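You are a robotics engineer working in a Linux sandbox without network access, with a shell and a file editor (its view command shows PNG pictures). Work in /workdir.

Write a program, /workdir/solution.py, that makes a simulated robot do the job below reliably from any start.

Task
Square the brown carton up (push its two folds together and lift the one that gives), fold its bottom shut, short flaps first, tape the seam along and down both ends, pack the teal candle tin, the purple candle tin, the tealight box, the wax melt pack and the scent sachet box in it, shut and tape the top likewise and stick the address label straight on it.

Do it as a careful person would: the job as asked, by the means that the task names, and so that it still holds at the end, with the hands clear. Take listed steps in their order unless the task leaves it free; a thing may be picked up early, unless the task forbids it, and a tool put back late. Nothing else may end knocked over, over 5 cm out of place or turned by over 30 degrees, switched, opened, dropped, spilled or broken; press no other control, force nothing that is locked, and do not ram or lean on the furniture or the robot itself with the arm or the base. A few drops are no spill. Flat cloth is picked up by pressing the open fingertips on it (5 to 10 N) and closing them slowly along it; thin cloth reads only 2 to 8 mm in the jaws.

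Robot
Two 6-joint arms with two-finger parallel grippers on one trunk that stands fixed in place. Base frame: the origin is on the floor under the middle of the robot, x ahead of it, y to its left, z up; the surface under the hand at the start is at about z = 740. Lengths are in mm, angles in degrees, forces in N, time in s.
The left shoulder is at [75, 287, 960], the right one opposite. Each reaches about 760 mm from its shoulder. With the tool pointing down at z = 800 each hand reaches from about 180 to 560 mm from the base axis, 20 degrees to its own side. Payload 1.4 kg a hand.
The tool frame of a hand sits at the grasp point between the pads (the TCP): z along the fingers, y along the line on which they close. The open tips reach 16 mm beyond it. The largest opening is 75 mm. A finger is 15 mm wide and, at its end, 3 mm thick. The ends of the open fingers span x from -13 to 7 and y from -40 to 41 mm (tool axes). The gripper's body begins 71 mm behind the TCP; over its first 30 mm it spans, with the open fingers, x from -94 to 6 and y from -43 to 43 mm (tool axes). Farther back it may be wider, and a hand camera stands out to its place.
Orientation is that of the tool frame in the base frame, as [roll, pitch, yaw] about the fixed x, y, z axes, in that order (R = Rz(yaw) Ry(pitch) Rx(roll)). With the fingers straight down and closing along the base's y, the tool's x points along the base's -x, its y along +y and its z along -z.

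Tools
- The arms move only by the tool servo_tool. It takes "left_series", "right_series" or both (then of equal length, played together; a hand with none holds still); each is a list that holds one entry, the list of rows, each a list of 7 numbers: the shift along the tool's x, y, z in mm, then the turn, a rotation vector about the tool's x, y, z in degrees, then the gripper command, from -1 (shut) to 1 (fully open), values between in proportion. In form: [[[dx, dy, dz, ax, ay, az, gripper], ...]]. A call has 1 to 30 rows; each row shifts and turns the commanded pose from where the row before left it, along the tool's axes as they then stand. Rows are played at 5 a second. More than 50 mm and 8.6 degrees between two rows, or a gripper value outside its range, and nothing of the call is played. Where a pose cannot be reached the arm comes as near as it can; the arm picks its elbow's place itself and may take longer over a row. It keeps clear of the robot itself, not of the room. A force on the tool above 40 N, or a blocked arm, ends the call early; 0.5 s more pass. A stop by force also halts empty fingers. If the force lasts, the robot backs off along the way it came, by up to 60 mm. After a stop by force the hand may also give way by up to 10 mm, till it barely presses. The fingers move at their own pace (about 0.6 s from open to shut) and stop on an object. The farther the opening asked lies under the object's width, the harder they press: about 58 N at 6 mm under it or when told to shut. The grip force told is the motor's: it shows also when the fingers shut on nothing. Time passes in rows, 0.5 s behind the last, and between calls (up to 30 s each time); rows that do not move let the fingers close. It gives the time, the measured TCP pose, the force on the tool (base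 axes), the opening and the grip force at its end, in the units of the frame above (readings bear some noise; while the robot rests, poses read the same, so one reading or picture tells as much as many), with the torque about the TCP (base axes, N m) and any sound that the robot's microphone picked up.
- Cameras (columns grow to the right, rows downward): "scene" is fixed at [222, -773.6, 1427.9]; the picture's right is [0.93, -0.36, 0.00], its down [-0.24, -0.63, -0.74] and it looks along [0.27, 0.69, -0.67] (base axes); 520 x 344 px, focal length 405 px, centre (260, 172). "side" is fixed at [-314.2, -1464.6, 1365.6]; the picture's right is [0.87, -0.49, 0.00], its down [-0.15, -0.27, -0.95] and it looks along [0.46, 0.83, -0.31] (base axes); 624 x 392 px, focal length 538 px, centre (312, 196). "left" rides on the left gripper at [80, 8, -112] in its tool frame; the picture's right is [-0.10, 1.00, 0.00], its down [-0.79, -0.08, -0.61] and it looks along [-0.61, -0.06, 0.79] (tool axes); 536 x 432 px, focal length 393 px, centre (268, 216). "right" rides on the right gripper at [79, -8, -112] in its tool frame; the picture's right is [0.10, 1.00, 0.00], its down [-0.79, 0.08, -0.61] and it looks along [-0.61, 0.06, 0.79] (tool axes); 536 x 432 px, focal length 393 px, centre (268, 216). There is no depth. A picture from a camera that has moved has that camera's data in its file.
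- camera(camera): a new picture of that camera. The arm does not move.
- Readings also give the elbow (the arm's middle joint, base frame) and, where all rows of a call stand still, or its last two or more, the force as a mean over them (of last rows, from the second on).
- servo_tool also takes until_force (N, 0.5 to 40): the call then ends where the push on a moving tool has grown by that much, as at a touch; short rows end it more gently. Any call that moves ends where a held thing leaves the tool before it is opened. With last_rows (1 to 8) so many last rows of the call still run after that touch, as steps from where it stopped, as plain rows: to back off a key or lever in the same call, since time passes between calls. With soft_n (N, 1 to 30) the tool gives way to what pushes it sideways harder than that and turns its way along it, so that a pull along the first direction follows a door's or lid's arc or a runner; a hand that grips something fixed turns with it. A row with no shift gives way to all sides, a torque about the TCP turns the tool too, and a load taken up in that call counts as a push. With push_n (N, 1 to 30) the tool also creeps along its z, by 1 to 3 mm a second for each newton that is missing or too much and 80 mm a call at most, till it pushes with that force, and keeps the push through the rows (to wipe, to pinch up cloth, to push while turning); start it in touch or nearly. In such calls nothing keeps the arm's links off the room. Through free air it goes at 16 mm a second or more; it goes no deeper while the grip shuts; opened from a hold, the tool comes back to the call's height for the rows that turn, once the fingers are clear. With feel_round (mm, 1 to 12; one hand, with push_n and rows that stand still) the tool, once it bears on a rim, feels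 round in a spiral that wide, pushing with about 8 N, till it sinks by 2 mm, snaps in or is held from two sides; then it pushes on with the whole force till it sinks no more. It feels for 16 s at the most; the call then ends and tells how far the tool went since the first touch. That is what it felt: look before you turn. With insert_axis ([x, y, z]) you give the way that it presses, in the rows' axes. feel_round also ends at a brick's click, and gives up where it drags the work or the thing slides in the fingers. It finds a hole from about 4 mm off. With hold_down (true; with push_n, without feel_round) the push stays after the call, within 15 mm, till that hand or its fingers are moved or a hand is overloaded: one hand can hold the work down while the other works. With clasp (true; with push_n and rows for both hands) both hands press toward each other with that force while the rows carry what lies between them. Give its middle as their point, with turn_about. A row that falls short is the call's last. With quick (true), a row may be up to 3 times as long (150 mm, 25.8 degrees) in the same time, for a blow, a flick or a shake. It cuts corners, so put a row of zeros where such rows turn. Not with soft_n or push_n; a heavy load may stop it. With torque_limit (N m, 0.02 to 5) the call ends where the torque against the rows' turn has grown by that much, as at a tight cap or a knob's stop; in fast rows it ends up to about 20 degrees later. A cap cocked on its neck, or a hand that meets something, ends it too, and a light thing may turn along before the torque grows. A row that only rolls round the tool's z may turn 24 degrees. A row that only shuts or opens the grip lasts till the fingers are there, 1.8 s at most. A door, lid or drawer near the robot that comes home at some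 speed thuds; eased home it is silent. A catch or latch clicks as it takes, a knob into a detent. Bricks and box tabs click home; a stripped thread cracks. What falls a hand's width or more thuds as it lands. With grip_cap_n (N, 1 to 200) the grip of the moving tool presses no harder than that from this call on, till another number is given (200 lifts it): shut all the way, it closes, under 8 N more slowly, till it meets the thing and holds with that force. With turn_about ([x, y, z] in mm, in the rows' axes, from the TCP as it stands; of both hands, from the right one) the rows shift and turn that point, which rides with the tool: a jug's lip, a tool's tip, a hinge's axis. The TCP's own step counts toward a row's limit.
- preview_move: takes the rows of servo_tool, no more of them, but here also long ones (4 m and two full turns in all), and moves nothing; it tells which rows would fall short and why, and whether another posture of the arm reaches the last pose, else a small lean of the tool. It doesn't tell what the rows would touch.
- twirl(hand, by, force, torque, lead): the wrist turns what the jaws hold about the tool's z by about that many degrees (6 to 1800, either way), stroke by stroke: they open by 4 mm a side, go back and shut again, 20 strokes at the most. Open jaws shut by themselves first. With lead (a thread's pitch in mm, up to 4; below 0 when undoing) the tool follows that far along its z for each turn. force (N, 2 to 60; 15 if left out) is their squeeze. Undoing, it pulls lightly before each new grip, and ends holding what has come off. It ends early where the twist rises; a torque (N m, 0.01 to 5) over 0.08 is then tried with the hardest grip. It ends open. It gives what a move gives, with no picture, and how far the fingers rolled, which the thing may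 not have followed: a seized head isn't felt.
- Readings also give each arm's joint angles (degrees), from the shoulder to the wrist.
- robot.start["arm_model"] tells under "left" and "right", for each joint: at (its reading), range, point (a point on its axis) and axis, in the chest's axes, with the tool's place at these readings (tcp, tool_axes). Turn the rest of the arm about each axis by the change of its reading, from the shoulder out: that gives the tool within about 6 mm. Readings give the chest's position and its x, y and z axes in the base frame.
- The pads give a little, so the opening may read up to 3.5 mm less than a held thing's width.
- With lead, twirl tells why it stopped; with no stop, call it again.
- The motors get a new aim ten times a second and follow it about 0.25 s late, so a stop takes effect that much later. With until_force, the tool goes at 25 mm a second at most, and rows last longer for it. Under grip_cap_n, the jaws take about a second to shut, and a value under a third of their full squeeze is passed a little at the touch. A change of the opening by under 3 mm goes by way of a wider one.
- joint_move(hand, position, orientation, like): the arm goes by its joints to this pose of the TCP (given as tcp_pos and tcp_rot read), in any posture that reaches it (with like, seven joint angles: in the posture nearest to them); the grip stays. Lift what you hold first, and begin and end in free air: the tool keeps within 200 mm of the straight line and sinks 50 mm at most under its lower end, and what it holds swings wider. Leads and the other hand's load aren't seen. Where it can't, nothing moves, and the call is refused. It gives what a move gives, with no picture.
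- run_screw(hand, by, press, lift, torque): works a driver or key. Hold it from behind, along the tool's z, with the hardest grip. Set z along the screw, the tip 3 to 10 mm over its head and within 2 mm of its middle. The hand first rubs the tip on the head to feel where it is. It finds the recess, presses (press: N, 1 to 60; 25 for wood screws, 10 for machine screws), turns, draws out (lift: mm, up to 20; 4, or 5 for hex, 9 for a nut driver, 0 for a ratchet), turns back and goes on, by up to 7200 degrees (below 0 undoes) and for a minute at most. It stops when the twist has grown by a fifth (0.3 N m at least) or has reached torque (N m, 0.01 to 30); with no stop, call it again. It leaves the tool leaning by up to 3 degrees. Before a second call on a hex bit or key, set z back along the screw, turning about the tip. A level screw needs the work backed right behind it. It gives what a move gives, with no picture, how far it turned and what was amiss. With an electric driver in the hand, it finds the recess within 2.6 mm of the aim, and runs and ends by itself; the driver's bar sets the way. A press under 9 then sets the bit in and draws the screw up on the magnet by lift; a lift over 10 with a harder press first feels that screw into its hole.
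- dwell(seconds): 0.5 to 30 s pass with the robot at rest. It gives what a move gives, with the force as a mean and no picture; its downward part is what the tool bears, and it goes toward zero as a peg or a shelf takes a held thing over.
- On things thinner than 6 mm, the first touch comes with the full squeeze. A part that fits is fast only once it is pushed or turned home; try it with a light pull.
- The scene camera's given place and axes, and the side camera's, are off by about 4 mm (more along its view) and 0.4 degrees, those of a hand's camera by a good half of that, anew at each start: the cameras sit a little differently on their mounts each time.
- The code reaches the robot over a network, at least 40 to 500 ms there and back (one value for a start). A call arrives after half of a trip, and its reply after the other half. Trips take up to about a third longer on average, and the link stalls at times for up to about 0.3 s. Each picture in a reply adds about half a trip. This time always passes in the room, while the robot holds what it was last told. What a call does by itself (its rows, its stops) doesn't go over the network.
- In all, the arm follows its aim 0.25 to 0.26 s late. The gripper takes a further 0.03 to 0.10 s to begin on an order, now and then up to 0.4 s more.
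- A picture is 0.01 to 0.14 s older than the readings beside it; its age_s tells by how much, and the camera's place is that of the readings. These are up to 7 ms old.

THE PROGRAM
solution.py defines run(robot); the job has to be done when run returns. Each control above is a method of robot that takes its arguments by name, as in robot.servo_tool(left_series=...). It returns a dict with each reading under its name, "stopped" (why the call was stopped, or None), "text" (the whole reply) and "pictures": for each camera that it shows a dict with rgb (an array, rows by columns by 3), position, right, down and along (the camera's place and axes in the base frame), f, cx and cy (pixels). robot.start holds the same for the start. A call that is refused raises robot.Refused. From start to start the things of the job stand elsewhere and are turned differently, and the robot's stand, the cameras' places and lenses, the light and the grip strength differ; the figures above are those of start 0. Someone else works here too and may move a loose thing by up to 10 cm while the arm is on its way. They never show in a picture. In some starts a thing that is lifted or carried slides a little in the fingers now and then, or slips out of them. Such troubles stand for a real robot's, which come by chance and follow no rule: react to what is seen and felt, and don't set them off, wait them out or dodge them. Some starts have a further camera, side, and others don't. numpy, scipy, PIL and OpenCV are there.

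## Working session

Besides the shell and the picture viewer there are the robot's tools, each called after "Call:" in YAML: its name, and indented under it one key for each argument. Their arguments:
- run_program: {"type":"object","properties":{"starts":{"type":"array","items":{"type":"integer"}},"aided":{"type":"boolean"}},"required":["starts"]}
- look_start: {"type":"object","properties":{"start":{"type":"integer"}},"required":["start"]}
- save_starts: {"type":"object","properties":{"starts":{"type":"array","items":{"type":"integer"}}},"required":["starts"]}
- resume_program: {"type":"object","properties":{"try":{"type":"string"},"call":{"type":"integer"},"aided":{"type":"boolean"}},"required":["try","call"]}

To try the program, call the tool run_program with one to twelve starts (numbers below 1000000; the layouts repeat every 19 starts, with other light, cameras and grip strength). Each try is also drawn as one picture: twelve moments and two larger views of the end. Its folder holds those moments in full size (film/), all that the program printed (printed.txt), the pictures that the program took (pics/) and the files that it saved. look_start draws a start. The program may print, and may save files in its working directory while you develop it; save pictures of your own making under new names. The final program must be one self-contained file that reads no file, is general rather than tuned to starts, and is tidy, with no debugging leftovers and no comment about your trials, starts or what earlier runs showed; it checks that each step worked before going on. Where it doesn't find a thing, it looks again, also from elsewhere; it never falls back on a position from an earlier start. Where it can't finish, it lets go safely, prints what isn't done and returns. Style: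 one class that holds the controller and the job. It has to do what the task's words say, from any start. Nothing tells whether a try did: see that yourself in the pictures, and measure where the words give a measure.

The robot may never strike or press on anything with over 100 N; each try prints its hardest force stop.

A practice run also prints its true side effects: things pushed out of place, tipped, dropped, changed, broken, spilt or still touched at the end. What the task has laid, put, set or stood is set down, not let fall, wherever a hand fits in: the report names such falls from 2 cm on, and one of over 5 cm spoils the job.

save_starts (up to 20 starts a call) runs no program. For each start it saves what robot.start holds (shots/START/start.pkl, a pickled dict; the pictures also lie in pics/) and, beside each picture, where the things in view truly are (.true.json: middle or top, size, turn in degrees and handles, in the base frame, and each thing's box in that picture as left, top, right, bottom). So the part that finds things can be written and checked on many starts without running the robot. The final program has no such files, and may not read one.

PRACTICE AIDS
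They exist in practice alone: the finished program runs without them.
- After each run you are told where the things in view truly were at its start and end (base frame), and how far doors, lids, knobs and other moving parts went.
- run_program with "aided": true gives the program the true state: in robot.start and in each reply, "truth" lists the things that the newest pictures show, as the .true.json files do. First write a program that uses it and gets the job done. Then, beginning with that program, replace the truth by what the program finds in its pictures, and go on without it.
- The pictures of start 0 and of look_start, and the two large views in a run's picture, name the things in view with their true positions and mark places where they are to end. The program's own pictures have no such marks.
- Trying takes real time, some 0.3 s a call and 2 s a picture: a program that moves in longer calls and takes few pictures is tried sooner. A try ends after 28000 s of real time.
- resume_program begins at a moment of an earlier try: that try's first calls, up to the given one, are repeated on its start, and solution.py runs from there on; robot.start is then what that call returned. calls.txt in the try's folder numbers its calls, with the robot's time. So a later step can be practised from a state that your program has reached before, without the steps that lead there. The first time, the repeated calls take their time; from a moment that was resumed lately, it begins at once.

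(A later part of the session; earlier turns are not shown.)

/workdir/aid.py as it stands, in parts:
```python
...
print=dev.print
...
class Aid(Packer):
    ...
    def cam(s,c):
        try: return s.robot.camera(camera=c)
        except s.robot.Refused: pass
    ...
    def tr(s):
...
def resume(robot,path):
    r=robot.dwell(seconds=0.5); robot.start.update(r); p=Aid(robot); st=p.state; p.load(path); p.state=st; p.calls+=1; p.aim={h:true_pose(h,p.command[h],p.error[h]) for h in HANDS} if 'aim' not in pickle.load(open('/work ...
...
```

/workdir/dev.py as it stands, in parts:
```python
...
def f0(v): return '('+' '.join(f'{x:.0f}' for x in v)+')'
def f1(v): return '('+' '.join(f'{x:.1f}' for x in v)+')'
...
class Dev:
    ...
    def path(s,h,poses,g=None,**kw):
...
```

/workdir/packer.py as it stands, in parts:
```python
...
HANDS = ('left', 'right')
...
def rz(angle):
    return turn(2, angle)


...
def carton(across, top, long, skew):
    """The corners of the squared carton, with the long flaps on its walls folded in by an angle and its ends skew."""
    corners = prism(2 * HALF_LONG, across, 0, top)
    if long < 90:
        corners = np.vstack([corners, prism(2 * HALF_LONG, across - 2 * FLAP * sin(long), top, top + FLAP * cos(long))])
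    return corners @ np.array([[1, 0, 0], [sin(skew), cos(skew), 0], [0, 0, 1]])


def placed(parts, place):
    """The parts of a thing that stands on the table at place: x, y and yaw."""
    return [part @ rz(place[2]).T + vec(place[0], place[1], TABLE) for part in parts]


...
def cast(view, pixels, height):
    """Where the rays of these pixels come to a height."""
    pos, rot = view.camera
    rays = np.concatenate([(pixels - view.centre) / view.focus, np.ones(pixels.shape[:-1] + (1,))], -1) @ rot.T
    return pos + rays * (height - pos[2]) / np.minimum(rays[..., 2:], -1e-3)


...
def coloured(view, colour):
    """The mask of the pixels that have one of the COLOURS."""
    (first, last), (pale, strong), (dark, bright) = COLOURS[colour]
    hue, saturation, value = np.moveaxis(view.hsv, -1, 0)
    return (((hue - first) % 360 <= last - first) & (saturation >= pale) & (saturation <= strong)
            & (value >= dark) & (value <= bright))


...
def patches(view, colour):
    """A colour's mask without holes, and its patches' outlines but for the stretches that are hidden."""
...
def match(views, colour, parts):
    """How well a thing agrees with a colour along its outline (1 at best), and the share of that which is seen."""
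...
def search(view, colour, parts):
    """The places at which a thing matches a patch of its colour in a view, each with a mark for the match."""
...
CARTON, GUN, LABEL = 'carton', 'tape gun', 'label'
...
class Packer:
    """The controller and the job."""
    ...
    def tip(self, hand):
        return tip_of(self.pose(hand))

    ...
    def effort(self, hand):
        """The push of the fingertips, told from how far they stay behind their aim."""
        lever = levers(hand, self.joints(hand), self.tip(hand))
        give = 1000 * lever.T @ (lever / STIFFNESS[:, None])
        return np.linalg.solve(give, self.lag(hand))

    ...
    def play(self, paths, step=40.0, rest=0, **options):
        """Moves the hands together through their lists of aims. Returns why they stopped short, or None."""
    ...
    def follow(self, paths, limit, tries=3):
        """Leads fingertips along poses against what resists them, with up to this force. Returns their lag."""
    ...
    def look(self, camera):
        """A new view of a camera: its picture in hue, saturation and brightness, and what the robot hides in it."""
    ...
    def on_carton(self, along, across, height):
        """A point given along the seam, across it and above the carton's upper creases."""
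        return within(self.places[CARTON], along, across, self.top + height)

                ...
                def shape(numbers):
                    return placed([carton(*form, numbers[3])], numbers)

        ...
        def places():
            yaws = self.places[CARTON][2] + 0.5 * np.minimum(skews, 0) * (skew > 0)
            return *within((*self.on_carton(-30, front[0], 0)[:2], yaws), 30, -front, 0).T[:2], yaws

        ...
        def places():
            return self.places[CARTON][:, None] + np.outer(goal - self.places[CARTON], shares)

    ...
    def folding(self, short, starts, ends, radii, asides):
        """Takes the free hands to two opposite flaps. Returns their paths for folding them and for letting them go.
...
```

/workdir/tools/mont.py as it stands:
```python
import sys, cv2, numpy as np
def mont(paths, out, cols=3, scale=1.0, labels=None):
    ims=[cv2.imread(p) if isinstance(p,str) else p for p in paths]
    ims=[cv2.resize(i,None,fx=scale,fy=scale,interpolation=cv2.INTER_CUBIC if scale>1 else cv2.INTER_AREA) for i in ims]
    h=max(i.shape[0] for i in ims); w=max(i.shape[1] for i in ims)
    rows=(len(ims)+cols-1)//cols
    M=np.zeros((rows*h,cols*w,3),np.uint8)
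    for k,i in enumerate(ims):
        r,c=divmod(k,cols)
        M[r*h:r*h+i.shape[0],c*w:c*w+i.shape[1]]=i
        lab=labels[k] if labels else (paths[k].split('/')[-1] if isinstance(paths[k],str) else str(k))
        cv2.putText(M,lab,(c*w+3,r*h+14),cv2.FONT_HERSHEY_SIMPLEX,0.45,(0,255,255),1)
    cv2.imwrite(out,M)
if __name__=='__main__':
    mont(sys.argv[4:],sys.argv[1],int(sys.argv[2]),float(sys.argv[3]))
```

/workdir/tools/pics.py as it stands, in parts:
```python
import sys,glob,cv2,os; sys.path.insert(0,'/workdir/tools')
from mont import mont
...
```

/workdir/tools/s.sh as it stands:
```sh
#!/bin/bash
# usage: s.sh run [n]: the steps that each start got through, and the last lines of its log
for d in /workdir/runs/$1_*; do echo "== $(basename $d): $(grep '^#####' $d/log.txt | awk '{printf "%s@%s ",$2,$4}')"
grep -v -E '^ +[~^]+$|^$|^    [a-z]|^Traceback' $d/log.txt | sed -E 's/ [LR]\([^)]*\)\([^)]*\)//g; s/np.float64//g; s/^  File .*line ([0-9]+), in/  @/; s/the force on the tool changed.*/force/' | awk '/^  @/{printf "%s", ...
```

```bash
cd /workdir; ls runs | tail -5; for r in $(ls runs | tail -5 | cut -c1-3); do tools/s.sh $r 6; done
```

```text
074_start0
074_start1
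074_start3
074_start4
074_start7
== 074_start0: survey@30 square@199 upend@219 shut@278 
312 spot carton FAILED
316 spot carton FAILED
320 spot carton FAILED
324 spot carton FAILED
328 spot carton FAILED
  @ run  @ work_through  @ seal  @ bring  @ seekpacker.Failed: the carton is not to be found
== 074_start1: survey@30 square@117 upend@136 
185 spot carton FAILED
189 spot carton FAILED
193 spot carton FAILED
197 spot carton FAILED
  @ shut  @ shut_long_flaps  @ folding                                       lambda: self.obstacles(CARTON), touched, 0))
  @ approach  @ seekpacker.Failed: the carton is not to be found
== 074_start3: survey@30 
70 shoved -2.9 C(341 -182 743)y-65t0 kw=178
71 released C(340 -181 742)y-65t0 kw=178
74 spot carton (370 -250 -64) moved (2 -0 2) 0.95 1.00 err (-1 3 1)
74 plan square -0.59 [12. -5.  1. 12.] 1.5s
  @ square_up  @ square                            lambda: self.blocks['table'], 0)
  @ approach  @ gather  @ travelpacker.Failed: the right hand cannot reach where it has to go
== 074_start4: survey@29 square@114 upend@133 shut@191 
261 roll [-115.     6.5   68.     0.     6.5] [-108.   -5.    6.] [ 5.9 -3.1  1.3]  C(367 -172 866)y-56t90 G(313 48 1027)t90 fbf=90 kbf=90 kw=93 lbf=101 lw=87 rbf=90
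262 roll [-119.     6.5   68.     0.     6.5] [-110.   -7.    6.] [ 5.  -2.4 -0.3]  C(367 -172 866)y-56t90 G(312 49 1027)t90 fbf=90 kbf=90 kw=93 lbf=101 lw=87 rbf=90
263 roll [-123.     6.5   68.     0.     6.5] [-111.   -8.    6.] [ 7.7 -2.7 -1.4]  C(367 -172 866)y-56t90 G(312 51 1026)t89 fbf=90 kbf=90 kw=93 lbf=101 lw=87 rbf=90
264 roll [-127.     6.5   68.     0.     6.5] [-113.   -9.    7.] [ 4.8 -1.1 -1.3]  C(367 -172 866)y-56t90 G(312 52 1025)t89 fbf=90 kbf=90 kw=93 lbf=101 lw=87 rbf=90
  !! 265 right row 1 (row 1: the arm would meet the other arm; short by 4.0 mm and 0.0 degrees) gap 35 balls -2,-29
  @ work_through  @ seal  @ tape  @ tape_down  @ rollpacker.Failed: the tape gun was stopped
== 074_start7: survey@29 square@135 upend@153 
203 spot carton FAILED
207 spot carton FAILED
211 spot carton FAILED
215 spot carton FAILED
  @ shut  @ shut_long_flaps  @ folding                                       lambda: self.obstacles(CARTON), touched, 0))
  @ approach  @ seekpacker.Failed: the carton is not to be found
== 074_start0: survey@30 square@199 upend@219 shut@278 
312 spot carton FAILED
316 spot carton FAILED
320 spot carton FAILED
324 spot carton FAILED
328 spot carton FAILED
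  @ run  @ work_through  @ seal  @ bring  @ seekpacker.Failed: the carton is not to be found
== 074_start1: survey@30 square@117 upend@136 
185 spot carton FAILED
189 spot carton FAILED
193 spot carton FAILED
197 spot carton FAILED
  @ shut  @ shut_long_flaps  @ folding                                       lambda: self.obstacles(CARTON), touched, 0))
  @ approach  @ seekpacker.Failed: the carton is not to be found
== 074_start3: survey@30 
70 shoved -2.9 C(341 -182 743)y-65t0 kw=178
71 released C(340 -181 742)y-65t0 kw=178
74 spot carton (370 -250 -64) moved (2 -0 2) 0.95 1.00 err (-1 3 1)
74 plan square -0.59 [12. -5.  1. 12.] 1.5s
  @ square_up  @ square                            lambda: self.blocks['table'], 0)
  @ approach  @ gather  @ travelpacker.Failed: the right hand cannot reach where it has to go
== 074_start4: survey@29 square@114 upend@133 shut@191 
261 roll [-115.     6.5   68.     0.     6.5] [-108.   -5.    6.] [ 5.9 -3.1  1.3]  C(367 -172 866)y-56t90 G(313 48 1027)t90 fbf=90 kbf=90 kw=93 lbf=101 lw=87 rbf=90
262 roll [-119.     6.5   68.     0.     6.5] [-110.   -7.    6.] [ 5.  -2.4 -0.3]  C(367 -172 866)y-56t90 G(312 49 1027)t90 fbf=90 kbf=90 kw=93 lbf=101 lw=87 rbf=90
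263 roll [-123.     6.5   68.     0.     6.5] [-111.   -8.    6.] [ 7.7 -2.7 -1.4]  C(367 -172 866)y-56t90 G(312 51 1026)t89 fbf=90 kbf=90 kw=93 lbf=101 lw=87 rbf=90
264 roll [-127.     6.5   68.     0.     6.5] [-113.   -9.    7.] [ 4.8 -1.1 -1.3]  C(367 -172 866)y-56t90 G(312 52 1025)t89 fbf=90 kbf=90 kw=93 lbf=101 lw=87 rbf=90
  !! 265 right row 1 (row 1: the arm would meet the other arm; short by 4.0 mm and 0.0 degrees) gap 35 balls -2,-29
  @ work_through  @ seal  @ tape  @ tape_down  @ rollpacker.Failed: the tape gun was stopped
== 074_start7: survey@29 square@135 upend@153 
203 spot carton FAILED
207 spot carton FAILED
211 spot carton FAILED
215 spot carton FAILED
  @ shut  @ shut_long_flaps  @ folding                                       lambda: self.obstacles(CARTON), touched, 0))
  @ approach  @ seekpacker.Failed: the carton is not to be found
== 074_start0: survey@30 square@199 upend@219 shut@278 
312 spot carton FAILED
316 spot carton FAILED
320 spot carton FAILED
324 spot carton FAILED
328 spot carton FAILED
  @ run  @ work_through  @ seal  @ bring  @ seekpacker.Failed: the carton is not to be found
== 074_start1: survey@30 square@117 upend@136 
185 spot carton FAILED
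189 spot carton FAILED
193 spot carton FAILED
197 spot carton FAILED
  @ shut  @ shut_long_flaps  @ folding                                       lambda: self.obstacles(CARTON), touched, 0))
  @ approach  @ seekpacker.Failed: the carton is not to be found
== 074_start3: survey@30 
70 shoved -2.9 C(341 -182 743)y-65t0 kw=178
71 released C(340 -181 742)y-65t0 kw=178
74 spot carton (370 -250 -64) moved (2 -0 2) 0.95 1.00 err (-1 3 1)
74 plan square -0.59 [12. -5.  1. 12.] 1.5s
  @ square_up  @ square                            lambda: self.blocks['table'], 0)
  @ approach  @ gather  @ travelpacker.Failed: the right hand cannot reach where it has to go
== 074_start4: survey@29 square@114 upend@133 shut@191 
261 roll [-115.     6.5   68.     0.     6.5] [-108.   -5.    6.] [ 5.9 -3.1  1.3]  C(367 -172 866)y-56t90 G(313 48 1027)t90 fbf=90 kbf=90 kw=93 lbf=101 lw=87 rbf=90
262 roll [-119.     6.5   68.     0.     6.5] [-110.   -7.    6.] [ 5.  -2.4 -0.3]  C(367 -172 866)y-56t90 G(312 49 1027)t90 fbf=90 kbf=90 kw=93 lbf=101 lw=87 rbf=90
263 roll [-123.     6.5   68.     0.     6.5] [-111.   -8.    6.] [ 7.7 -2.7 -1.4]  C(367 -172 866)y-56t90 G(312 51 1026)t89 fbf=90 kbf=90 kw=93 lbf=101 lw=87 rbf=90
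264 roll [-127.     6.5   68.     0.     6.5] [-113.   -9.    7.] [ 4.8 -1.1 -1.3]  C(367 -172 866)y-56t90 G(312 52 1025)t89 fbf=90 kbf=90 kw=93 lbf=101 lw=87 rbf=90
  !! 265 right row 1 (row 1: the arm would meet the other arm; short by 4.0 mm and 0.0 degrees) gap 35 balls -2,-29
  @ work_through  @ seal  @ tape  @ tape_down  @ rollpacker.Failed: the tape gun was stopped
== 074_start7: survey@29 square@135 upend@153 
203 spot carton FAILED
207 spot carton FAILED
211 spot carton FAILED
215 spot carton FAILED
  @ shut  @ shut_long_flaps  @ folding                                       lambda: self.obstacles(CARTON), touched, 0))
  @ approach  @ seekpacker.Failed: the carton is not to be found
== 074_start0: survey@30 square@199 upend@219 shut@278 
312 spot carton FAILED
316 spot carton FAILED
320 spot carton FAILED
324 spot carton FAILED
328 spot carton FAILED
  @ run  @ work_through  @ seal  @ bring  @ seekpacker.Failed: the carton is not to be found
== 074_start1: survey@30 square@117 upend@136 
185 spot carton FAILED
189 spot carton FAILED
193 spot carton FAILED
197 spot carton FAILED
  @ shut  @ shut_long_flaps  @ folding                                       lambda: self.obstacles(CARTON), touched, 0))
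  @ approach  @ seekpacker.Failed: the carton is not to be found
== 074_start3: survey@30 
70 shoved -2.9 C(341 -182 743)y-65t0 kw=178
71 released C(340 -181 742)y-65t0 kw=178
74 spot carton (370 -250 -64) moved (2 -0 2) 0.95 1.00 err (-1 3 1)
74 plan square -0.59 [12. -5.  1. 12.] 1.5s
  @ square_up  @ square                            lambda: self.blocks['table'], 0)
  @ approach  @ gather  @ travelpacker.Failed: the right hand cannot reach where it has to go
== 074_start4: survey@29 square@114 upend@133 shut@191 
261 roll [-115.     6.5   68.     0.     6.5] [-108.   -5.    6.] [ 5.9 -3.1  1.3]  C(367 -172 866)y-56t90 G(313 48 1027)t90 fbf=90 kbf=90 kw=93 lbf=101 lw=87 rbf=90
262 roll [-119.     6.5   68.     0.     6.5] [-110.   -7.    6.] [ 5.  -2.4 -0.3]  C(367 -172 866)y-56t90 G(312 49 1027)t90 fbf=90 kbf=90 kw=93 lbf=101 lw=87 rbf=90
263 roll [-123.     6.5   68.     0.     6.5] [-111.   -8.    6.] [ 7.7 -2.7 -1.4]  C(367 -172 866)y-56t90 G(312 51 1026)t89 fbf=90 kbf=90 kw=93 lbf=101 lw=87 rbf=90
264 roll [-127.     6.5   68.     0.     6.5] [-113.   -9.    7.] [ 4.8 -1.1 -1.3]  C(367 -172 866)y-56t90 G(312 52 1025)t89 fbf=90 kbf=90 kw=93 lbf=101 lw=87 rbf=90
  !! 265 right row 1 (row 1: the arm would meet the other arm; short by 4.0 mm and 0.0 degrees) gap 35 balls -2,-29
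  @ work_through  @ seal  @ tape  @ tape_down  @ rollpacker.Failed: the tape gun was stopped
== 074_start7: survey@29 square@135 upend@153 
203 spot carton FAILED
207 spot carton FAILED
211 spot carton FAILED
215 spot carton FAILED
  @ shut  @ shut_long_flaps  @ folding                                       lambda: self.obstacles(CARTON), touched, 0))
  @ approach  @ seekpacker.Failed: the carton is not to be found
== 074_start0: survey@30 square@199 upend@219 shut@278 
312 spot carton FAILED
316 spot carton FAILED
320 spot carton FAILED
324 spot carton FAILED
328 spot carton FAILED
  @ run  @ work_through  @ seal  @ bring  @ seekpacker.Failed: the carton is not to be found
== 074_start1: survey@30 square@117 upend@136 
185 spot carton FAILED
189 spot carton FAILED
193 spot carton FAILED
197 spot carton FAILED
  @ shut  @ shut_long_flaps  @ folding                                       lambda: self.obstacles(CARTON), touched, 0))
  @ approach  @ seekpacker.Failed: the carton is not to be found
== 074_start3: survey@30 
70 shoved -2.9 C(341 -182 743)y-65t0 kw=178
71 released C(340 -181 742)y-65t0 kw=178
74 spot carton (370 -250 -64) moved (2 -0 2) 0.95 1.00 err (-1 3 1)
74 plan square -0.59 [12. -5.  1. 12.] 1.5s
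  @ square_up  @ square                            lambda: self.blocks['table'], 0)
  @ approach  @ gather  @ travelpacker.Failed: the right hand cannot reach where it has to go
== 074_start4: survey@29 square@114 upend@133 shut@191 
261 roll [-115.     6.5   68.     0.     6.5] [-108.   -5.    6.] [ 5.9 -3.1  1.3]  C(367 -172 866)y-56t90 G(313 48 1027)t90 fbf=90 kbf=90 kw=93 lbf=101 lw=87 rbf=90
262 roll [-119.     6.5   68.     0.     6.5] [-110.   -7.    6.] [ 5.  -2.4 -0.3]  C(367 -172 866)y-56t90 G(312 49 1027)t90 fbf=90 kbf=90 kw=93 lbf=101 lw=87 rbf=90
263 roll [-123.     6.5   68.     0.     6.5] [-111.   -8.    6.] [ 7.7 -2.7 -1.4]  C(367 -172 866)y-56t90 G(312 51 1026)t89 fbf=90 kbf=90 kw=93 lbf=101 lw=87 rbf=90
264 roll [-127.     6.5   68.     0.     6.5] [-113.   -9.    7.] [ 4.8 -1.1 -1.3]  C(367 -172 866)y-56t90 G(312 52 1025)t89 fbf=90 kbf=90 kw=93 lbf=101 lw=87 rbf=90
  !! 265 right row 1 (row 1: the arm would meet the other arm; short by 4.0 mm and 0.0 degrees) gap 35 balls -2,-29
  @ work_through  @ seal  @ tape  @ tape_down  @ rollpacker.Failed: the tape gun was stopped
== 074_start7: survey@29 square@135 upend@153 
203 spot carton FAILED
207 spot carton FAILED
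211 spot carton FAILED
215 spot carton FAILED
  @ shut  @ shut_long_flaps  @ folding                                       lambda: self.obstacles(CARTON), touched, 0))
  @ approach  @ seekpacker.Failed: the carton is not to be found
```

```bash
cd /workdir && cat > tools/v.sh <<'E'
#!/bin/bash
# usage: v.sh run_startS from to [width]: log lines between two call numbers
awk -v a=$2 -v b=$3 '{n=$1; if($1=="STOP"||$1=="!!"||$1=="sound")n=$2; if(n ~ /^[0-9]+$/)c=n+0; if(c>=a&&c<=b)print}' /workdir/runs/$1/log.txt | grep -v -E "^ +[~^]+$|^$|^    [a-z]+[.( ][^wlr]|^Traceback|^  File|FAILED|levels" | sed -E "s/np.float64//g; s/the force on the tool changed.*/force/; ${POS:-s/ [LR]\([^)]*\)\([^)]*\)//g}; s/ +/ /g" | cut -c1-${4:-170}
E
chmod +x tools/v.sh; tools/v.sh 074_start0 28 295 150; echo; tools/v.sh 074_start1 108 170
```

```text
30 layout 252.0 [ 352. -215. -85.] [ 410. -125. -57.6] [ 471.5 -273. -89.2] [561. 70.9 -1.2] [ 503.9 -580.2 25.2] C(471 -198 742)y-90t0
##### survey call 30 t 63.9
32 spot tealight box (448 24 11) moved (-1 1 -0) 1.00 0.75 err (-3 2 0)
37 took tealight box 41.9 C(471 -198 742)y-90t0 kw=178
43 put tealight box [-0.1 -0.6 -1. ] C(471 -198 742)y-90t0
47 spot tealight box (554 224 5) moved (1 -1 0) 1.00 0.78 err (-4 4 0)
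50 spot scent sachet box (309 -8 86) moved (-1 1 -0) 0.88 1.00 err (-2 0 1)
53 took scent sachet box 38.6 C(471 -198 742)y-90t0 kw=178
60 put scent sachet box [ 1.1 -0.3 -3.8] C(471 -198 742)y-90t0
64 spot scent sachet box (454 149 154) moved (1 -1 -0) 1.00 1.00 err (-3 2 1)
66 spot carton (470 -271 -89) moved (-2 2 -0) 0.95 1.00 err (1 5 1)
66 plan shove 1.00 [-22. 16. 6. 11. 9. 11. 9.] 0.3s
69 spot carton (469 -271 -90) moved (-1 0 -0) 1.00 0.40 err (-0 6 0)
82 met (1.5 0.5) C(470 -199 742)y-89t0 kw=178
83 clasped -3.6 C(471 -199 743)y-88t0 kw=178
84 shoved -3.1 C(348 -139 744)y-84t1 kw=178
85 released C(348 -140 742)y-84t0 kw=178
88 spot carton (353 -212 -84) moved (1 3 1) 0.98 1.00 err (-1 6 0)
88 plan square 1.00 [0. 1. 1. 2.] 0.8s
91 spot carton (352 -208 -84) moved (-2 4 -0) 1.00 0.32 err (-3 10 -0)
107 met [ 371.4 -373.8 744.1] C(347 -122 742)y-84t0 kw=178
127 spot carton (352 -189 -84) moved (1 19 0) 0.98 1.00 err (-1 6 0)
127 plan shove 1.00 [ 0. 10. 0. 0. 10. 0. 0.] 0.5s
130 spot carton (351 -189 -84) moved (-1 0 -0) 1.00 0.64 err (-2 6 -0)
144 met (2.5 -2.7) C(346 -116 742)y-84t0 kw=178
145 clasped -4.1 C(347 -116 742)y-83t0 kw=178
146 shoved -4.4 C(350 -142 745)y-84t0 kw=178
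147 released C(349 -142 742)y-84t0 kw=178
150 spot carton (354 -215 -84) moved (2 -0 1) 0.97 1.00 err (-1 5 -0)
150 plan square 1.00 [-0. 1. 0. 2.] 0.9s
153 spot carton (352 -211 -85) moved (-2 4 -0) 1.00 0.30 err (-3 9 -1)
170 met [ 370.3 -376.7 744.2] C(349 -124 742)y-85t0 kw=178
196 over C(349 -135 742)y-84t0 kw=45 lw=135 rw=135
199 squared C(347 -145 742)y-84t0 kw=90 lw=90 rw=90
##### square call 199 t 324.6
199 plan stand_up 0.55 [-2. 41.] 0.3s
203 spot carton (346 -144 -85) moved (3 -21 -0) 1.00 1.00 err (-1 1 -1)
203 plan stand_up 0.63 [-1. 41.] 0.4s
205 spot carton (346 -144 -85) moved (-0 -0 0) 1.00 0.98 err (-1 1 -1)
207 pinched 2.8 C(346 -145 743)y-84t1 kbf=-14 kw=91 lw=89 rw=89
210 up C(340 -160 880)y-59t89 kw=92 lw=88 rw=88
211 down C(336 -158 871)y-59t90 kw=93 lw=87 rw=87
219 inspect (153, 177, 0) [ 413.9 -107.8 -41.4 5.6] [0.6 0.3] C(333 -154 866)y-59t90
##### upend call 219 t 376.2
219 plan folding 0.42 [ 1. -39. 27. -5. 36. 35. 7. 24. 6.] 1.2s
222 spot carton (401 -117 -59) moved (-13 -10 -18) 0.95 0.93 err (-0 0 -0)
222 plan folding 0.42 [ 9. -2. 19. -6. 19. 31. 11. 18. 10.] 1.3s
225 spot carton (401 -118 -60) moved (-0 -1 -1) 0.96 0.85 err (-0 -1 -1)
245 held 5 C(336 -152 866)y-60t90 kw=93 lbf=159 lw=87 rbf=148 rw=87
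247 let go C(335 -152 866)y-60t90 kw=93 lbf=98 lw=87 rbf=97 rw=87
247 plan folding 0.95 [-17. 19. -9. -60. -15. 27. 3. -15. 18.] 0.3s
250 spot carton (403 -115 -61) moved (2 3 -1) 0.98 0.82 err (-1 2 -1)
261 held 4 C(339 -150 866)y-61t90 fbf=85 kbf=9 kw=93 lbf=97 lw=87 rbf=95 rw=87
263 let go C(334 -153 866)y-61t90 fbf=90 ftf=5 kw=93 lbf=97 lw=87 rbf=95 rw=87
263 plan folding 1.00 [ 62. 13. 17. -29. -19. 8. 17. 4. -0.] 0.2s
276 held 2 C(311 -207 866)y-39t90 fbf=53 kw=93 lbf=97 lw=87 rbf=92 rw=87
278 let go C(311 -207 866)y-38t90 fbf=52 kw=93 lbf=97 lw=87 rbf=92 rw=87
##### shut call 278 t 484.1
278 plan take_gun 1.00 [-48. 0. 25.] 0.0s
281 spot tape gun (506 -580 25) moved (2 -0 -0) 1.00 0.49 err (5 4 1)
286 gun 21.7 C(311 -207 866)y-38t90 rw=87

114 over C(325 -108 742)y-86t0 kw=45 lw=135 rw=135
117 squared C(324 -103 742)y-86t0 kw=93 lw=87 rw=87
##### square call 117 t 181.9
117 plan stand_up 0.37 [-20. 48.] 0.3s
 why left slack 9@0 q[ 94. 16. 151. -60. 137. -63.]; solid 6 robot ball -35 moment 1; touched 22 0 ball -41 moment 4; gap -36@8
121 spot carton (336 -107 -84) moved (5 15 3) 0.94 0.60 err (12 0 2)
123 pinched 2.6 C(326 -102 743)y-85t1 kbf=-15 kw=94 lw=86 rw=86
127 up C(310 -222 870)y-65t89 kbf=-3 kw=94 lw=86 rw=86
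128 down C(309 -222 867)y-65t90 kw=94 lw=86 rw=86
136 inspect (153, 177, 0) [ 392.2 -199.1 -64.1 3.9] [1. 1. 0.4] C(309 -222 866)y-65t90
##### upend call 136 t 230.2
136 plan folding 0.43 [ 4. -37. 28. -6. 13. 33. 8. 27. 10.] 1.0s
139 spot carton (389 -198 -65) moved (-3 1 -1) 0.97 0.60 err (7 -4 -0)
158 held 36 C(313 -185 866)y-31t92 kbf=-4 kw=172 lw=8 rw=8
160 let go C(324 -249 873)y-15t94 kw=142 lw=38 rw=38
160 plan folding 0.87 [ 23. -18. 38. -60. 3. 23. 15. 9. 10.] 1.0s
```

```bash
cd /workdir && cat > solution.py <<'E'
import sys; sys.path.insert(0,'/workdir')
from aid import *
@main
def run(robot):
    p=resume(robot,'074_start1/upend')
    paths=p.folding(True,(0,0),(155,155),(48,48),(-45,0,45))
    R=rz(p.places[CARTON][2])
    def st():
        print(*[h[0]+f0((p.tip(h)-p.on_carton(0,0,0))@R)+f1(p.effort(h)@R) for h in HANDS],p.tr())
    p.play({h:x[1:3] for h,x in paths.items()},step=15); st(); p.cam('left'); p.cam('right')
    for k in range(3,7):
        for _ in range(2):
            p.follow({h:x[k:k+1] for h,x in paths.items()},14,1); st()
        if k==3: p.cam('left'); p.cam('right')
E
cat > tools/p.sh <<'E'
#!/bin/bash
# usage: p.sh run cols scale [n]: montage of the last n pictures of a run, hand pictures upright
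cd /workdir; python3 - <<X
import cv2,sys,glob
sys.path.insert(0,'tools')
from mont import mont
f=sorted(glob.glob('runs/$1*/pics/*.png'))[-${4:-99}:]
a=[cv2.imread(k) if 'scene' in k or 'side' in k else cv2.imread(k)[::-1,::-1].copy() for k in f]
mont(a,'view/a.png',$2,$3)
X
E
chmod +x tools/p.sh
```

```text
(no output)
```

Call:
resume_program:
  try: "074_start1"
  call: 136
  aided: true

```text
start 1: the program ran to its end; ended at 251 s after 17 calls; force stops 0; side effects: pk carton left bottom is still touched; pk carton right bottom is still touched; picture: runs/075_start1/film.png
truly, at the start (base frame, mm): brown carton middle [377.0, -168.0, 742.0], turned -69.0 degrees; candle tin middle [433.0, 64.0, 759.0], turned -116.0 degrees; brown carton inside top [336.0, -184.0, 818.0], turned -69.0 degrees; candle tin middle [584.0, 137.0, 759.0], turned -112.0 degrees; tealight box middle [344.0, 69.0, 758.0], turned -67.0 degrees; wax melt pack middle [256.0, 222.0, 752.0], turned -105.0 degrees; scent sachet box middle [466.0, 188.0, 751.0], turned -145.0 degrees; address label middle [553.0, -14.0, 815.0], turned -120.0 degrees; brown carton left bottom flap middle [287.0, -170.0, 748.0], turned to 0.0 degrees (shut 90.0, open 0.0); brown carton left wall middle [367.0, -140.0, 748.0], turned to 2.0 degrees (shut 90.0, open 0.0); brown carton front bottom flap middle [294.0, -199.0, 742.0], turned to 0.0 degrees (shut 90.0, open 0.0); brown carton left top flap middle [446.0, -110.0, 748.0], turned to 0.0 degrees (shut 90.0, open 0.0); brown carton front top flap middle [461.0, -137.0, 742.0], turned to 0.0 degrees (shut 90.0, open 0.0); brown carton back bottom flap middle [347.0, -340.0, 751.0], turned to 0.0 degrees (shut 90.0,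 open 0.0); brown carton back wall middle [430.0, -308.0, 751.0], turned to 178.0 degrees (shut 90.0, open 0.0); brown carton right bottom flap middle [362.0, -366.0, 744.0], turned to -0.0 degrees (shut 90.0, open 0.0)
truly, at the end (base frame, mm): brown carton middle [314.0, -228.0, 866.0], turned -66.0 degrees; candle tin middle [433.0, 67.0, 759.0], turned -116.0 degrees; brown carton inside top [384.0, -198.0, 911.0], turned -66.0 degrees; tealight box middle [353.0, 170.0, 758.0], turned -21.0 degrees; wax melt pack middle [256.0, 222.0, 752.0], turned -105.0 degrees; scent sachet box middle [466.0, 188.0, 751.0], turned -145.0 degrees; address label middle [553.0, -14.0, 815.0], turned -120.0 degrees; brown carton left bottom flap middle [355.0, -137.0, 926.0], turned to 70.0 degrees (shut 90.0, open 0.0); brown carton right bottom flap middle [415.0, -264.0, 920.0], turned to 80.3 degrees (shut 90.0, open 0.0); brown carton front bottom flap middle [313.0, -229.0, 955.0], turned to -1.4 degrees (shut 90.0, open 0.0); brown carton left wall middle [342.0, -103.0, 866.0], turned to 87.1 degrees (shut 90.0, open 0.0); brown carton right wall middle [428.0, -299.0, 866.0], turned to 87.1 degrees (shut 90.0, open 0.0); brown carton back bottom flap middle [459.0, -173.0, 955.0], turned to -3.2 degrees (shut 90.0, open 0.0); brown carton back wall middle [457.0, -173.0, 866.0], turned to 92.9 degrees (shut 90.0, open 0.0); brown carton left top flap middle [343.0, -104.0, 782.0], turned to 1.2 degrees (shut 90.0, open 0.0); brown carton right top flap middle [428.0, -299.0, 782.0], turned to -0.0 degrees (shut 90.0, open 0.0)
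truly, parts that move: brown carton left bottom flap turns from 90 (shut) to 0 (open) degrees: 0 at the start, 0 to 70 on the way, 70 at the end; brown carton left wall turns from 90 (shut) to 0 (open) degrees: 2 at the start, 2 to 135 on the way, 87.1 at the end; brown carton front bottom flap turns from 90 (shut) to 0 (open) degrees: 0 at the start, -4.5 to 0.2 on the way, -1.4 at the end; brown carton left top flap turns from 90 (shut) to 0 (open) degrees: 0 at the start, 0 to 2.6 on the way, 1.2 at the end; brown carton front top flap turns from 90 (shut) to 0 (open) degrees: 0 at the start, 0 to 1.3 on the way, 1.3 at the end; brown carton back bottom flap turns from 90 (shut) to 0 (open) degrees: 0 at the start, -14.7 to 0 on the way, -3.2 at the end; brown carton back wall turns from 90 (shut) to 0 (open) degrees: 178 at the start, 45 to 178 on the way, 92.9 at the end; brown carton right bottom flap turns from 90 (shut) to 0 (open) degrees: -0 at the start, -0 to 80.3 on the way, 80.3 at the end
```

```bash
cd /workdir && cat runs/075*/log.txt | cut -c1-170; tools/p.sh 075 4 0.6 4
```

```text
137 plan folding 0.43 [  4. -37.  28.  -6.  13.  33.   8.  27.  10.] 1.1s
140 spot carton (389 -198 -65) moved (-3 1 -1) 0.95 0.62 err (7 -3 -0)
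l(-110 -4 42)(-1.9 -0.2 2.6) r(112 -3 46)(-0.4 0.5 -1.9) C(310 -224 866)y-65t90 kw=95 lw=85 rw=85
l(-102 -3 39)(0.9 -0.5 1.9) r(104 -1 44)(-2.8 0.1 -2.2) C(310 -223 866)y-65t90 kw=97 lbf=8 lw=83 rbf=9 rw=83
l(-99 -3 40)(1.9 -0.9 2.8) r(102 -1 43)(-4.7 -1.4 -0.4) C(309 -223 866)y-65t90 kw=98 lbf=10 lw=82 rbf=10 rw=82
l(-85 -5 36)(4.3 -0.6 0.8) r(86 -1 39)(-6.3 -1.4 -1.9) C(309 -222 866)y-65t90 kw=98 lbf=27 lw=82 rbf=30 rw=82
l(-84 -5 35)(5.3 -0.4 0.7) r(82 -2 39)(-6.9 -2.2 -1.7) C(309 -222 866)y-65t90 kw=98 lbf=29 lw=82 rbf=34 rw=82
l(-70 -5 27)(6.5 -0.3 -1.0) r(66 -3 28)(-6.3 -1.6 -3.9) C(310 -223 866)y-65t90 fbf=-4 kbf=-7 kw=97 lbf=47 lw=83 rbf=56 rw=83
l(-69 -4 26)(6.7 -0.4 -1.1) r(66 -4 27)(-5.7 -1.6 -4.8) C(311 -223 866)y-65t90 fbf=-4 kbf=-7 kw=97 lbf=48 lw=83 rbf=57 rw=83
l(-52 -3 16)(4.8 -0.8 -2.2) r(56 -7 10)(-4.4 -0.5 -5.9) C(314 -228 866)y-66t90 kbf=-3 kw=93 lbf=69 lw=87 rbf=80 rw=87
l(-51 -3 16)(2.6 -0.9 -3.1) r(56 -7 10)(-3.1 0.3 -6.5) C(314 -228 866)y-66t90 kbf=-3 kw=93 lbf=70 lw=87 rbf=80 rw=87
```

View /workdir/view/a.png

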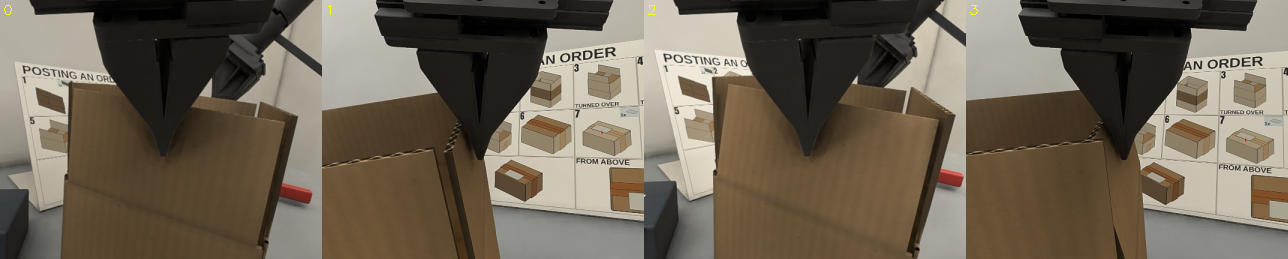

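```bash
cd /workdir && tools/v.sh 074_start3 28 80 170 | grep -E "layout|plan|why"; echo; tools/v.sh 074_start4 108 262 130 | grep -v -E "spot|roll \[1" | sed -E 's/ G\(.*//' | awk 'NR<32 || NR%2'; echo;  tools/v.sh 074_start7 28 175 170 | grep -v -E "spot|took|put"; python3 tools/mont.py view/a.png 4 0.6 runs/074_start0/s2*.jpg
```

```text
30 layout 176.0 [ 368.8 -250. -66. ] [ 395. -230. -68.5] [ 316.2 -271.8 -102.3] [404.6 39.9 0.4] [ 381.8 -589.9 15.2] C(335 -197 742)y-103t0 kw=178
51 plan shove 1.00 [24. 3. 4. 14. 10. 6. 10.] 0.5s
74 plan square -0.59 [12. -5. 1. 12.] 1.5s
 why left slack 15@12 q[ 41. 4. 145. 4. 74. 81.]; solid -9 robot ball -10 moment 11; touched -6 table ball -26 moment 11; gap 74@15
 why right slack -5@0 q[-26. 70. 37. 93. 60. -55.]; solid 11 tape gun ball -19 moment 1; touched 28 table ball -41 moment 1; gap 74@15

111 over C(393 -132 742)y-89t0 kw=45 lw=135 rw=135
114 squared C(393 -144 742)y-88t0 kw=91 lw=89 rw=89
##### square call 114 t 206.1
114 plan stand_up 1.00 [-12. 41.] 0.1s
118 plan stand_up 1.00 [-13. 41.] 0.1s
122 pinched 2.5 C(393 -144 743)y-88t1 kbf=-14 kw=91 lw=89 rw=89
125 up C(355 -161 878)y-57t89 kw=92 lw=88 rw=88
126 down C(353 -160 869)y-57t90 kw=93 lw=87 rw=87
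133 inspect (153, 177, 0) [ 418.1 -125.2 -56.3 3.2] [0.9 0.3] C(352 -158 866)y-57t90
##### upend call 133 t 254.3
133 plan folding 0.47 [ 7. -47. 25. 0. 23. 32. 11. 28. 13.] 1.0s
155 held 3 C(359 -168 866)y-59t90 fbf=4 kw=93 lbf=166 lw=87 rbf=139 rw=87
157 let go C(359 -167 866)y-59t90 kw=93 lbf=101 lw=87 rbf=85 rw=87
157 plan folding 0.93 [ -1. -36. 55. -46. -6. 23. 24. 37. -16.] 0.3s
171 held 4 C(370 -169 866)y-56t90 fbf=86 kbf=7 kw=92 lbf=101 lw=88 rbf=89 rw=88
173 let go C(364 -173 866)y-56t90 fbf=90 ftf=7 kw=92 lbf=101 lw=88 rbf=91 rw=88
173 plan folding 1.00 [ 57. -0. 26. -38. 1. 9. 6. 5. -2.] 0.2s
189 held 3 C(364 -173 866)y-56t90 fbf=91 kbf=90 kw=93 lbf=101 lw=87 rbf=92 rw=87
191 let go C(367 -172 866)y-56t90 fbf=53 kbf=53 kw=93 lbf=101 lw=87 rbf=92 rw=87
##### shut call 191 t 363.1
191 plan take_gun 1.00 [-48. -0. 25.] 0.0s
197 gun 22.1 C(367 -172 866)y-56t90 rbf=92 rw=87
207 plan hold_flaps 1.00 [ 40. -60.] 0.0s
214 seam -1.5 -0.3 0.123 0.006 C(367 -172 866)y-56t90 fbf=90 kbf=90 kw=93 lbf=101 lw=87 rbf=90 rw=87
214 down C(367 -172 866)y-56t90 fbf=90 kbf=90 kw=93 lbf=101 lw=87 rbf=90 rw=87
214 plan take_gun 1.00 [-42. 180. -15.] 0.1s
219 gun 22.0 C(367 -172 866)y-56t90 fbf=90 kbf=90 kw=93 lbf=101 lw=87 rbf=91
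224 roller 7.5 37.2 C(367 -172 866)y-56t90
227 roller 0.5 36.7 C(367 -172 866)y-56t90
244 roll [91.1 16.9 3. 0. 6. ] [84. -2. 13.] [0. 0. 2.] rip C(367 -172 866)y-56t90
245 roll [45. 13.4 12. 0. 6.5] [48. 2. 12.] [2. 2. 3.2] rip C(367 -172 866)y-56t90
 why left slack 24@0 q[26. 50. 67. 26. 31. 12.]; solid 76 robot ball -1 moment 0; touched 17 carton ball -42 moment 0; gap 22@5
249 roll [25. 11.9 23.5 0. 6.5] [27. 1. 11.] [1.8 2.2 2.9] rip C(367 -172 866)y-56t90
251 roll [-22.5 9. 46.5 0. 6.5] [-19. 1. 8.] [ 1.7 -1.8 1.1] rip C(367 -172 866)y-56t90
253 roll [-65. 7.1 63. 0. 6.5] [-62. -1. 6.] [ 2.1 -1.8 1.8] rip C(367 -172 866)y-56t90
255 roll [-91. 6.5 68. 0. 6.5] [-89. 1. 6.] [ 1.6 -1.2 2.4] C(367 -172 866)y-56t90
257 roll [-99. 6.5 68. 0. 6.5] [-98. 2. 6.] [ 2.6 -1.9 1.5] rip C(367 -172 866)y-56t90
259 roll [-107. 6.5 68. 0. 6.5] [-105. 0. 6.] [ 2.6 -1.3 1.8] C(367 -172 866)y-56t90
261 roll [-115. 6.5 68. 0. 6.5] [-108. -5. 6.] [ 5.9 -3.1 1.3] C(367 -172 866)y-56t90

29 layout 344.0 [ 425. -215. -85.] [ 460. -125. -58.6] [ 521. -330.6 -71. ] [679.9 -36.3 23.6] [ 549.7 -612.7 27.2] C(504 -257 742)y-72t0
##### survey call 29 t 65.8
66 plan shove 0.98 [-110. 19. 16. 6. 17. 9. 42.] 0.4s
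82 met (4.0 -4.1) C(504 -257 742)y-71t0 kw=178
83 clasped -10.4 C(504 -256 743)y-71t1 kw=178
84 shoved -9.5 C(430 -138 744)y-84t1 kw=178
85 released C(429 -137 742)y-84t0 kw=178
88 plan square 1.00 [-1. 0. -1. 6.] 0.9s
107 met [ 444.3 -376.6 743.2] C(428 -122 742)y-84t0 kw=178
132 over C(428 -138 742)y-84t0 kw=45 lw=135
135 squared C(427 -147 742)y-84t0 kw=90 lw=90
##### square call 135 t 248.7
135 plan stand_up 1.00 [-19. 47.] 0.1s
139 plan stand_up 1.00 [-19. 47.] 0.1s
143 pinched 2.8 C(426 -147 743)y-84t1 kbf=-13 kw=91 lw=89
145 up C(403 -157 879)y-59t89 kw=91 lw=89
146 down C(401 -154 869)y-59t90 kw=92 lw=88
153 inspect (153, 177, 0) [ 457.6 -116.3 -58.9 3. ] [0.9 0.9 0.2] C(399 -152 866)y-59t90
##### upend call 153 t 297.1
153 plan folding 0.36 [ 8. -34. 25. -12. 22. 31. 5. 26. -2.] 1.2s
 why left slack 12@9 q[43. 50. 52. 61. 85. 8.]; solid 73 robot ball -1 moment 10; touched 5 1 ball -42 moment 10; gap 26@12
 why right slack 22@0 q[ 3. 26. 64. 61. 76. -17.]; solid 95 robot ball -1 moment 0; touched 4 3 ball -41 moment 10; gap 26@12
 STOP 175 stopped in row 2 (left hand): the force on the tool passed its limit at 41 N (the readings are from after the stop); the commanded pose is now the measured one
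```

View /workdir/view/a.png

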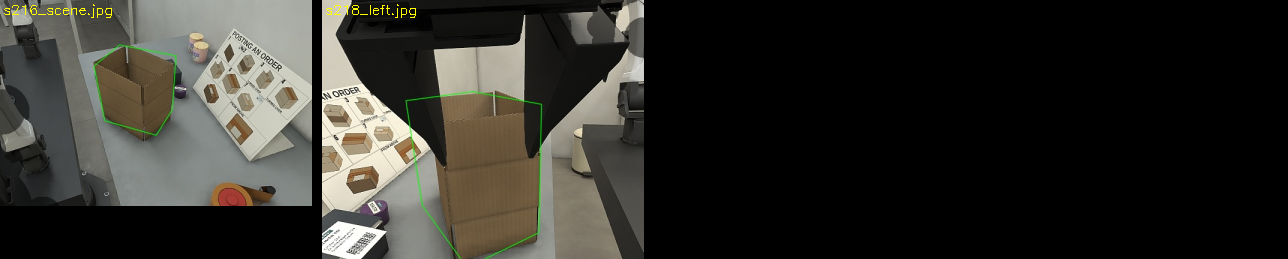

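```bash
cd /workdir && cat > tools/vw.py <<'E'
"rebuilds a view from a run's picture"
import sys,json,glob,pickle; sys.path.insert(0,'/workdir')
from aid import *
import builtins; print=builtins.print
def load(run,state,call):
    st=pickle.load(open(f'/workdir/runs/{run}/{state}.state','rb'))
    cams=[int(l.split()[0]) for l in open(f'/workdir/runs/{run}/calls.txt') if 'camera' in l]
    F=sorted(glob.glob(f'/workdir/runs/{run}/pics/*.png'))[-len(cams):]
    f=F[cams.index(call)]; return st,f
E
python3 - <<'E'
import sys; sys.path.insert(0,'/workdir/tools')
from vw import *
ims=[]
for call in (216,218):
    st,f=load('074_start0','upend',call); print(f)
    im=cv2.imread(f); name=f.split('_')[-1][:-4]
    rgb=cv2.GaussianBlur(np.float32(im[:,:,::-1]),(0,0),0.7)
    v=SimpleNamespace(hsv=cv2.cvtColor(np.float32(rgb/np.median(st['grey'][name],0)),cv2.COLOR_RGB2HSV),patches={},clear=np.full(im.shape[:2],9))
    c=coloured(v,'brown'); m=patches(v,'brown')[0]
    o=im.copy(); o[m>0,1]=200; o[c,0]=255; ims.append(o)
    if name=='scene':
        for p in ((200,190),(260,170),(230,110),(175,120),(270,120)): print(p,v.hsv[p[1],p[0]].round(2))
from mont import mont
mont(ims,'view/a.png',2,1)
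E
```

```text
/workdir/runs/074_start0/pics/250_scene.png
(200, 190) [31.1  0.5  0.6]
(260, 170) [31.1  0.5  0.7]
(230, 110) [31.3  0.4  0.7]
(175, 120) [31.7  0.5  0.8]
(270, 120) [31.5  0.4  0.8]
/workdir/runs/074_start0/pics/252_left.png
```

View /workdir/view/a.png

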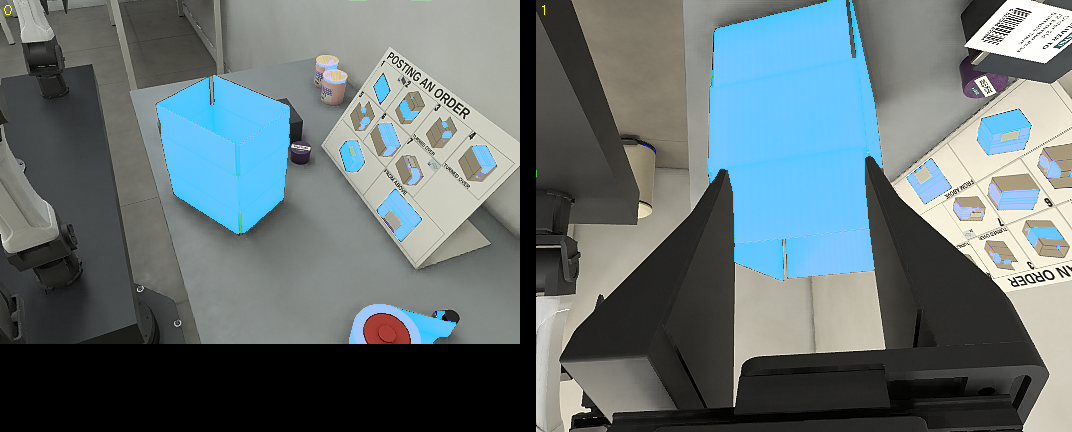

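```bash
cd /workdir && cat >> tools/vw.py <<'E'
def scene(run,state,call):
    st,f=load(run,state,call); j=json.load(open(f[:-3]+'json')); j=j.get('camera',j) if isinstance(j.get('camera'),dict) else j
    j['rgb']=cv2.imread(f)[:,:,::-1].copy()
    p=Packer.__new__(Packer); p.__dict__.update(st)
    p.robot=SimpleNamespace(camera=lambda camera:{'pictures':{camera:j}})
    v=p.look('scene'); v.rgb=j['rgb']; return p,v
E
python3 - <<'E'
import sys; sys.path.insert(0,'/workdir/tools')
from vw import *
p,v=scene('074_start0','upend',216)
parts=[carton(*UPENDED,0)]
print(search(v,'brown',parts))
for g in ((50,30,10,4),(30,12,5),(18,8,4)):
    n=fit([v],'brown',lambda n:placed([carton(*UPENDED,n[3])],n),vec(410,-125,-57.6,0),g); print(g,n,match([v],'brown',placed([carton(*UPENDED,n[3])],n)))
for px in patches(v,'brown')[1][:3]:
    s=cast(v,px,TABLE+parts[0].mean(0)[2]); print(len(px),(s.min(0)+s.max(0))/2,np.ptp(s,axis=0),parts[0].mean(0))
E
```

```text
[]
(50, 30, 10, 4) [ 401.6 -118.8  -58.1    2.4] (np.float64(1.0), np.float64(1.0))
(30, 12, 5) [ 401.6 -118.8  -58.1    2.4] (np.float64(1.0), np.float64(1.0))
(18, 8, 4) [ 401.6 -118.8  -58.1    2.4] (np.float64(1.0), np.float64(1.0))
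120 [429.4 -85.9 891.8] [318.5 535.1   0. ] [  0.    0.  151.8]
123 [ 505.4 -586.5  891.8] [151.1  77.8   0. ] [  0.    0.  151.8]
122 [ 628.7 -413.3  891.8] [ 65.9 103.9   0. ] [  0.    0.  151.8]
```

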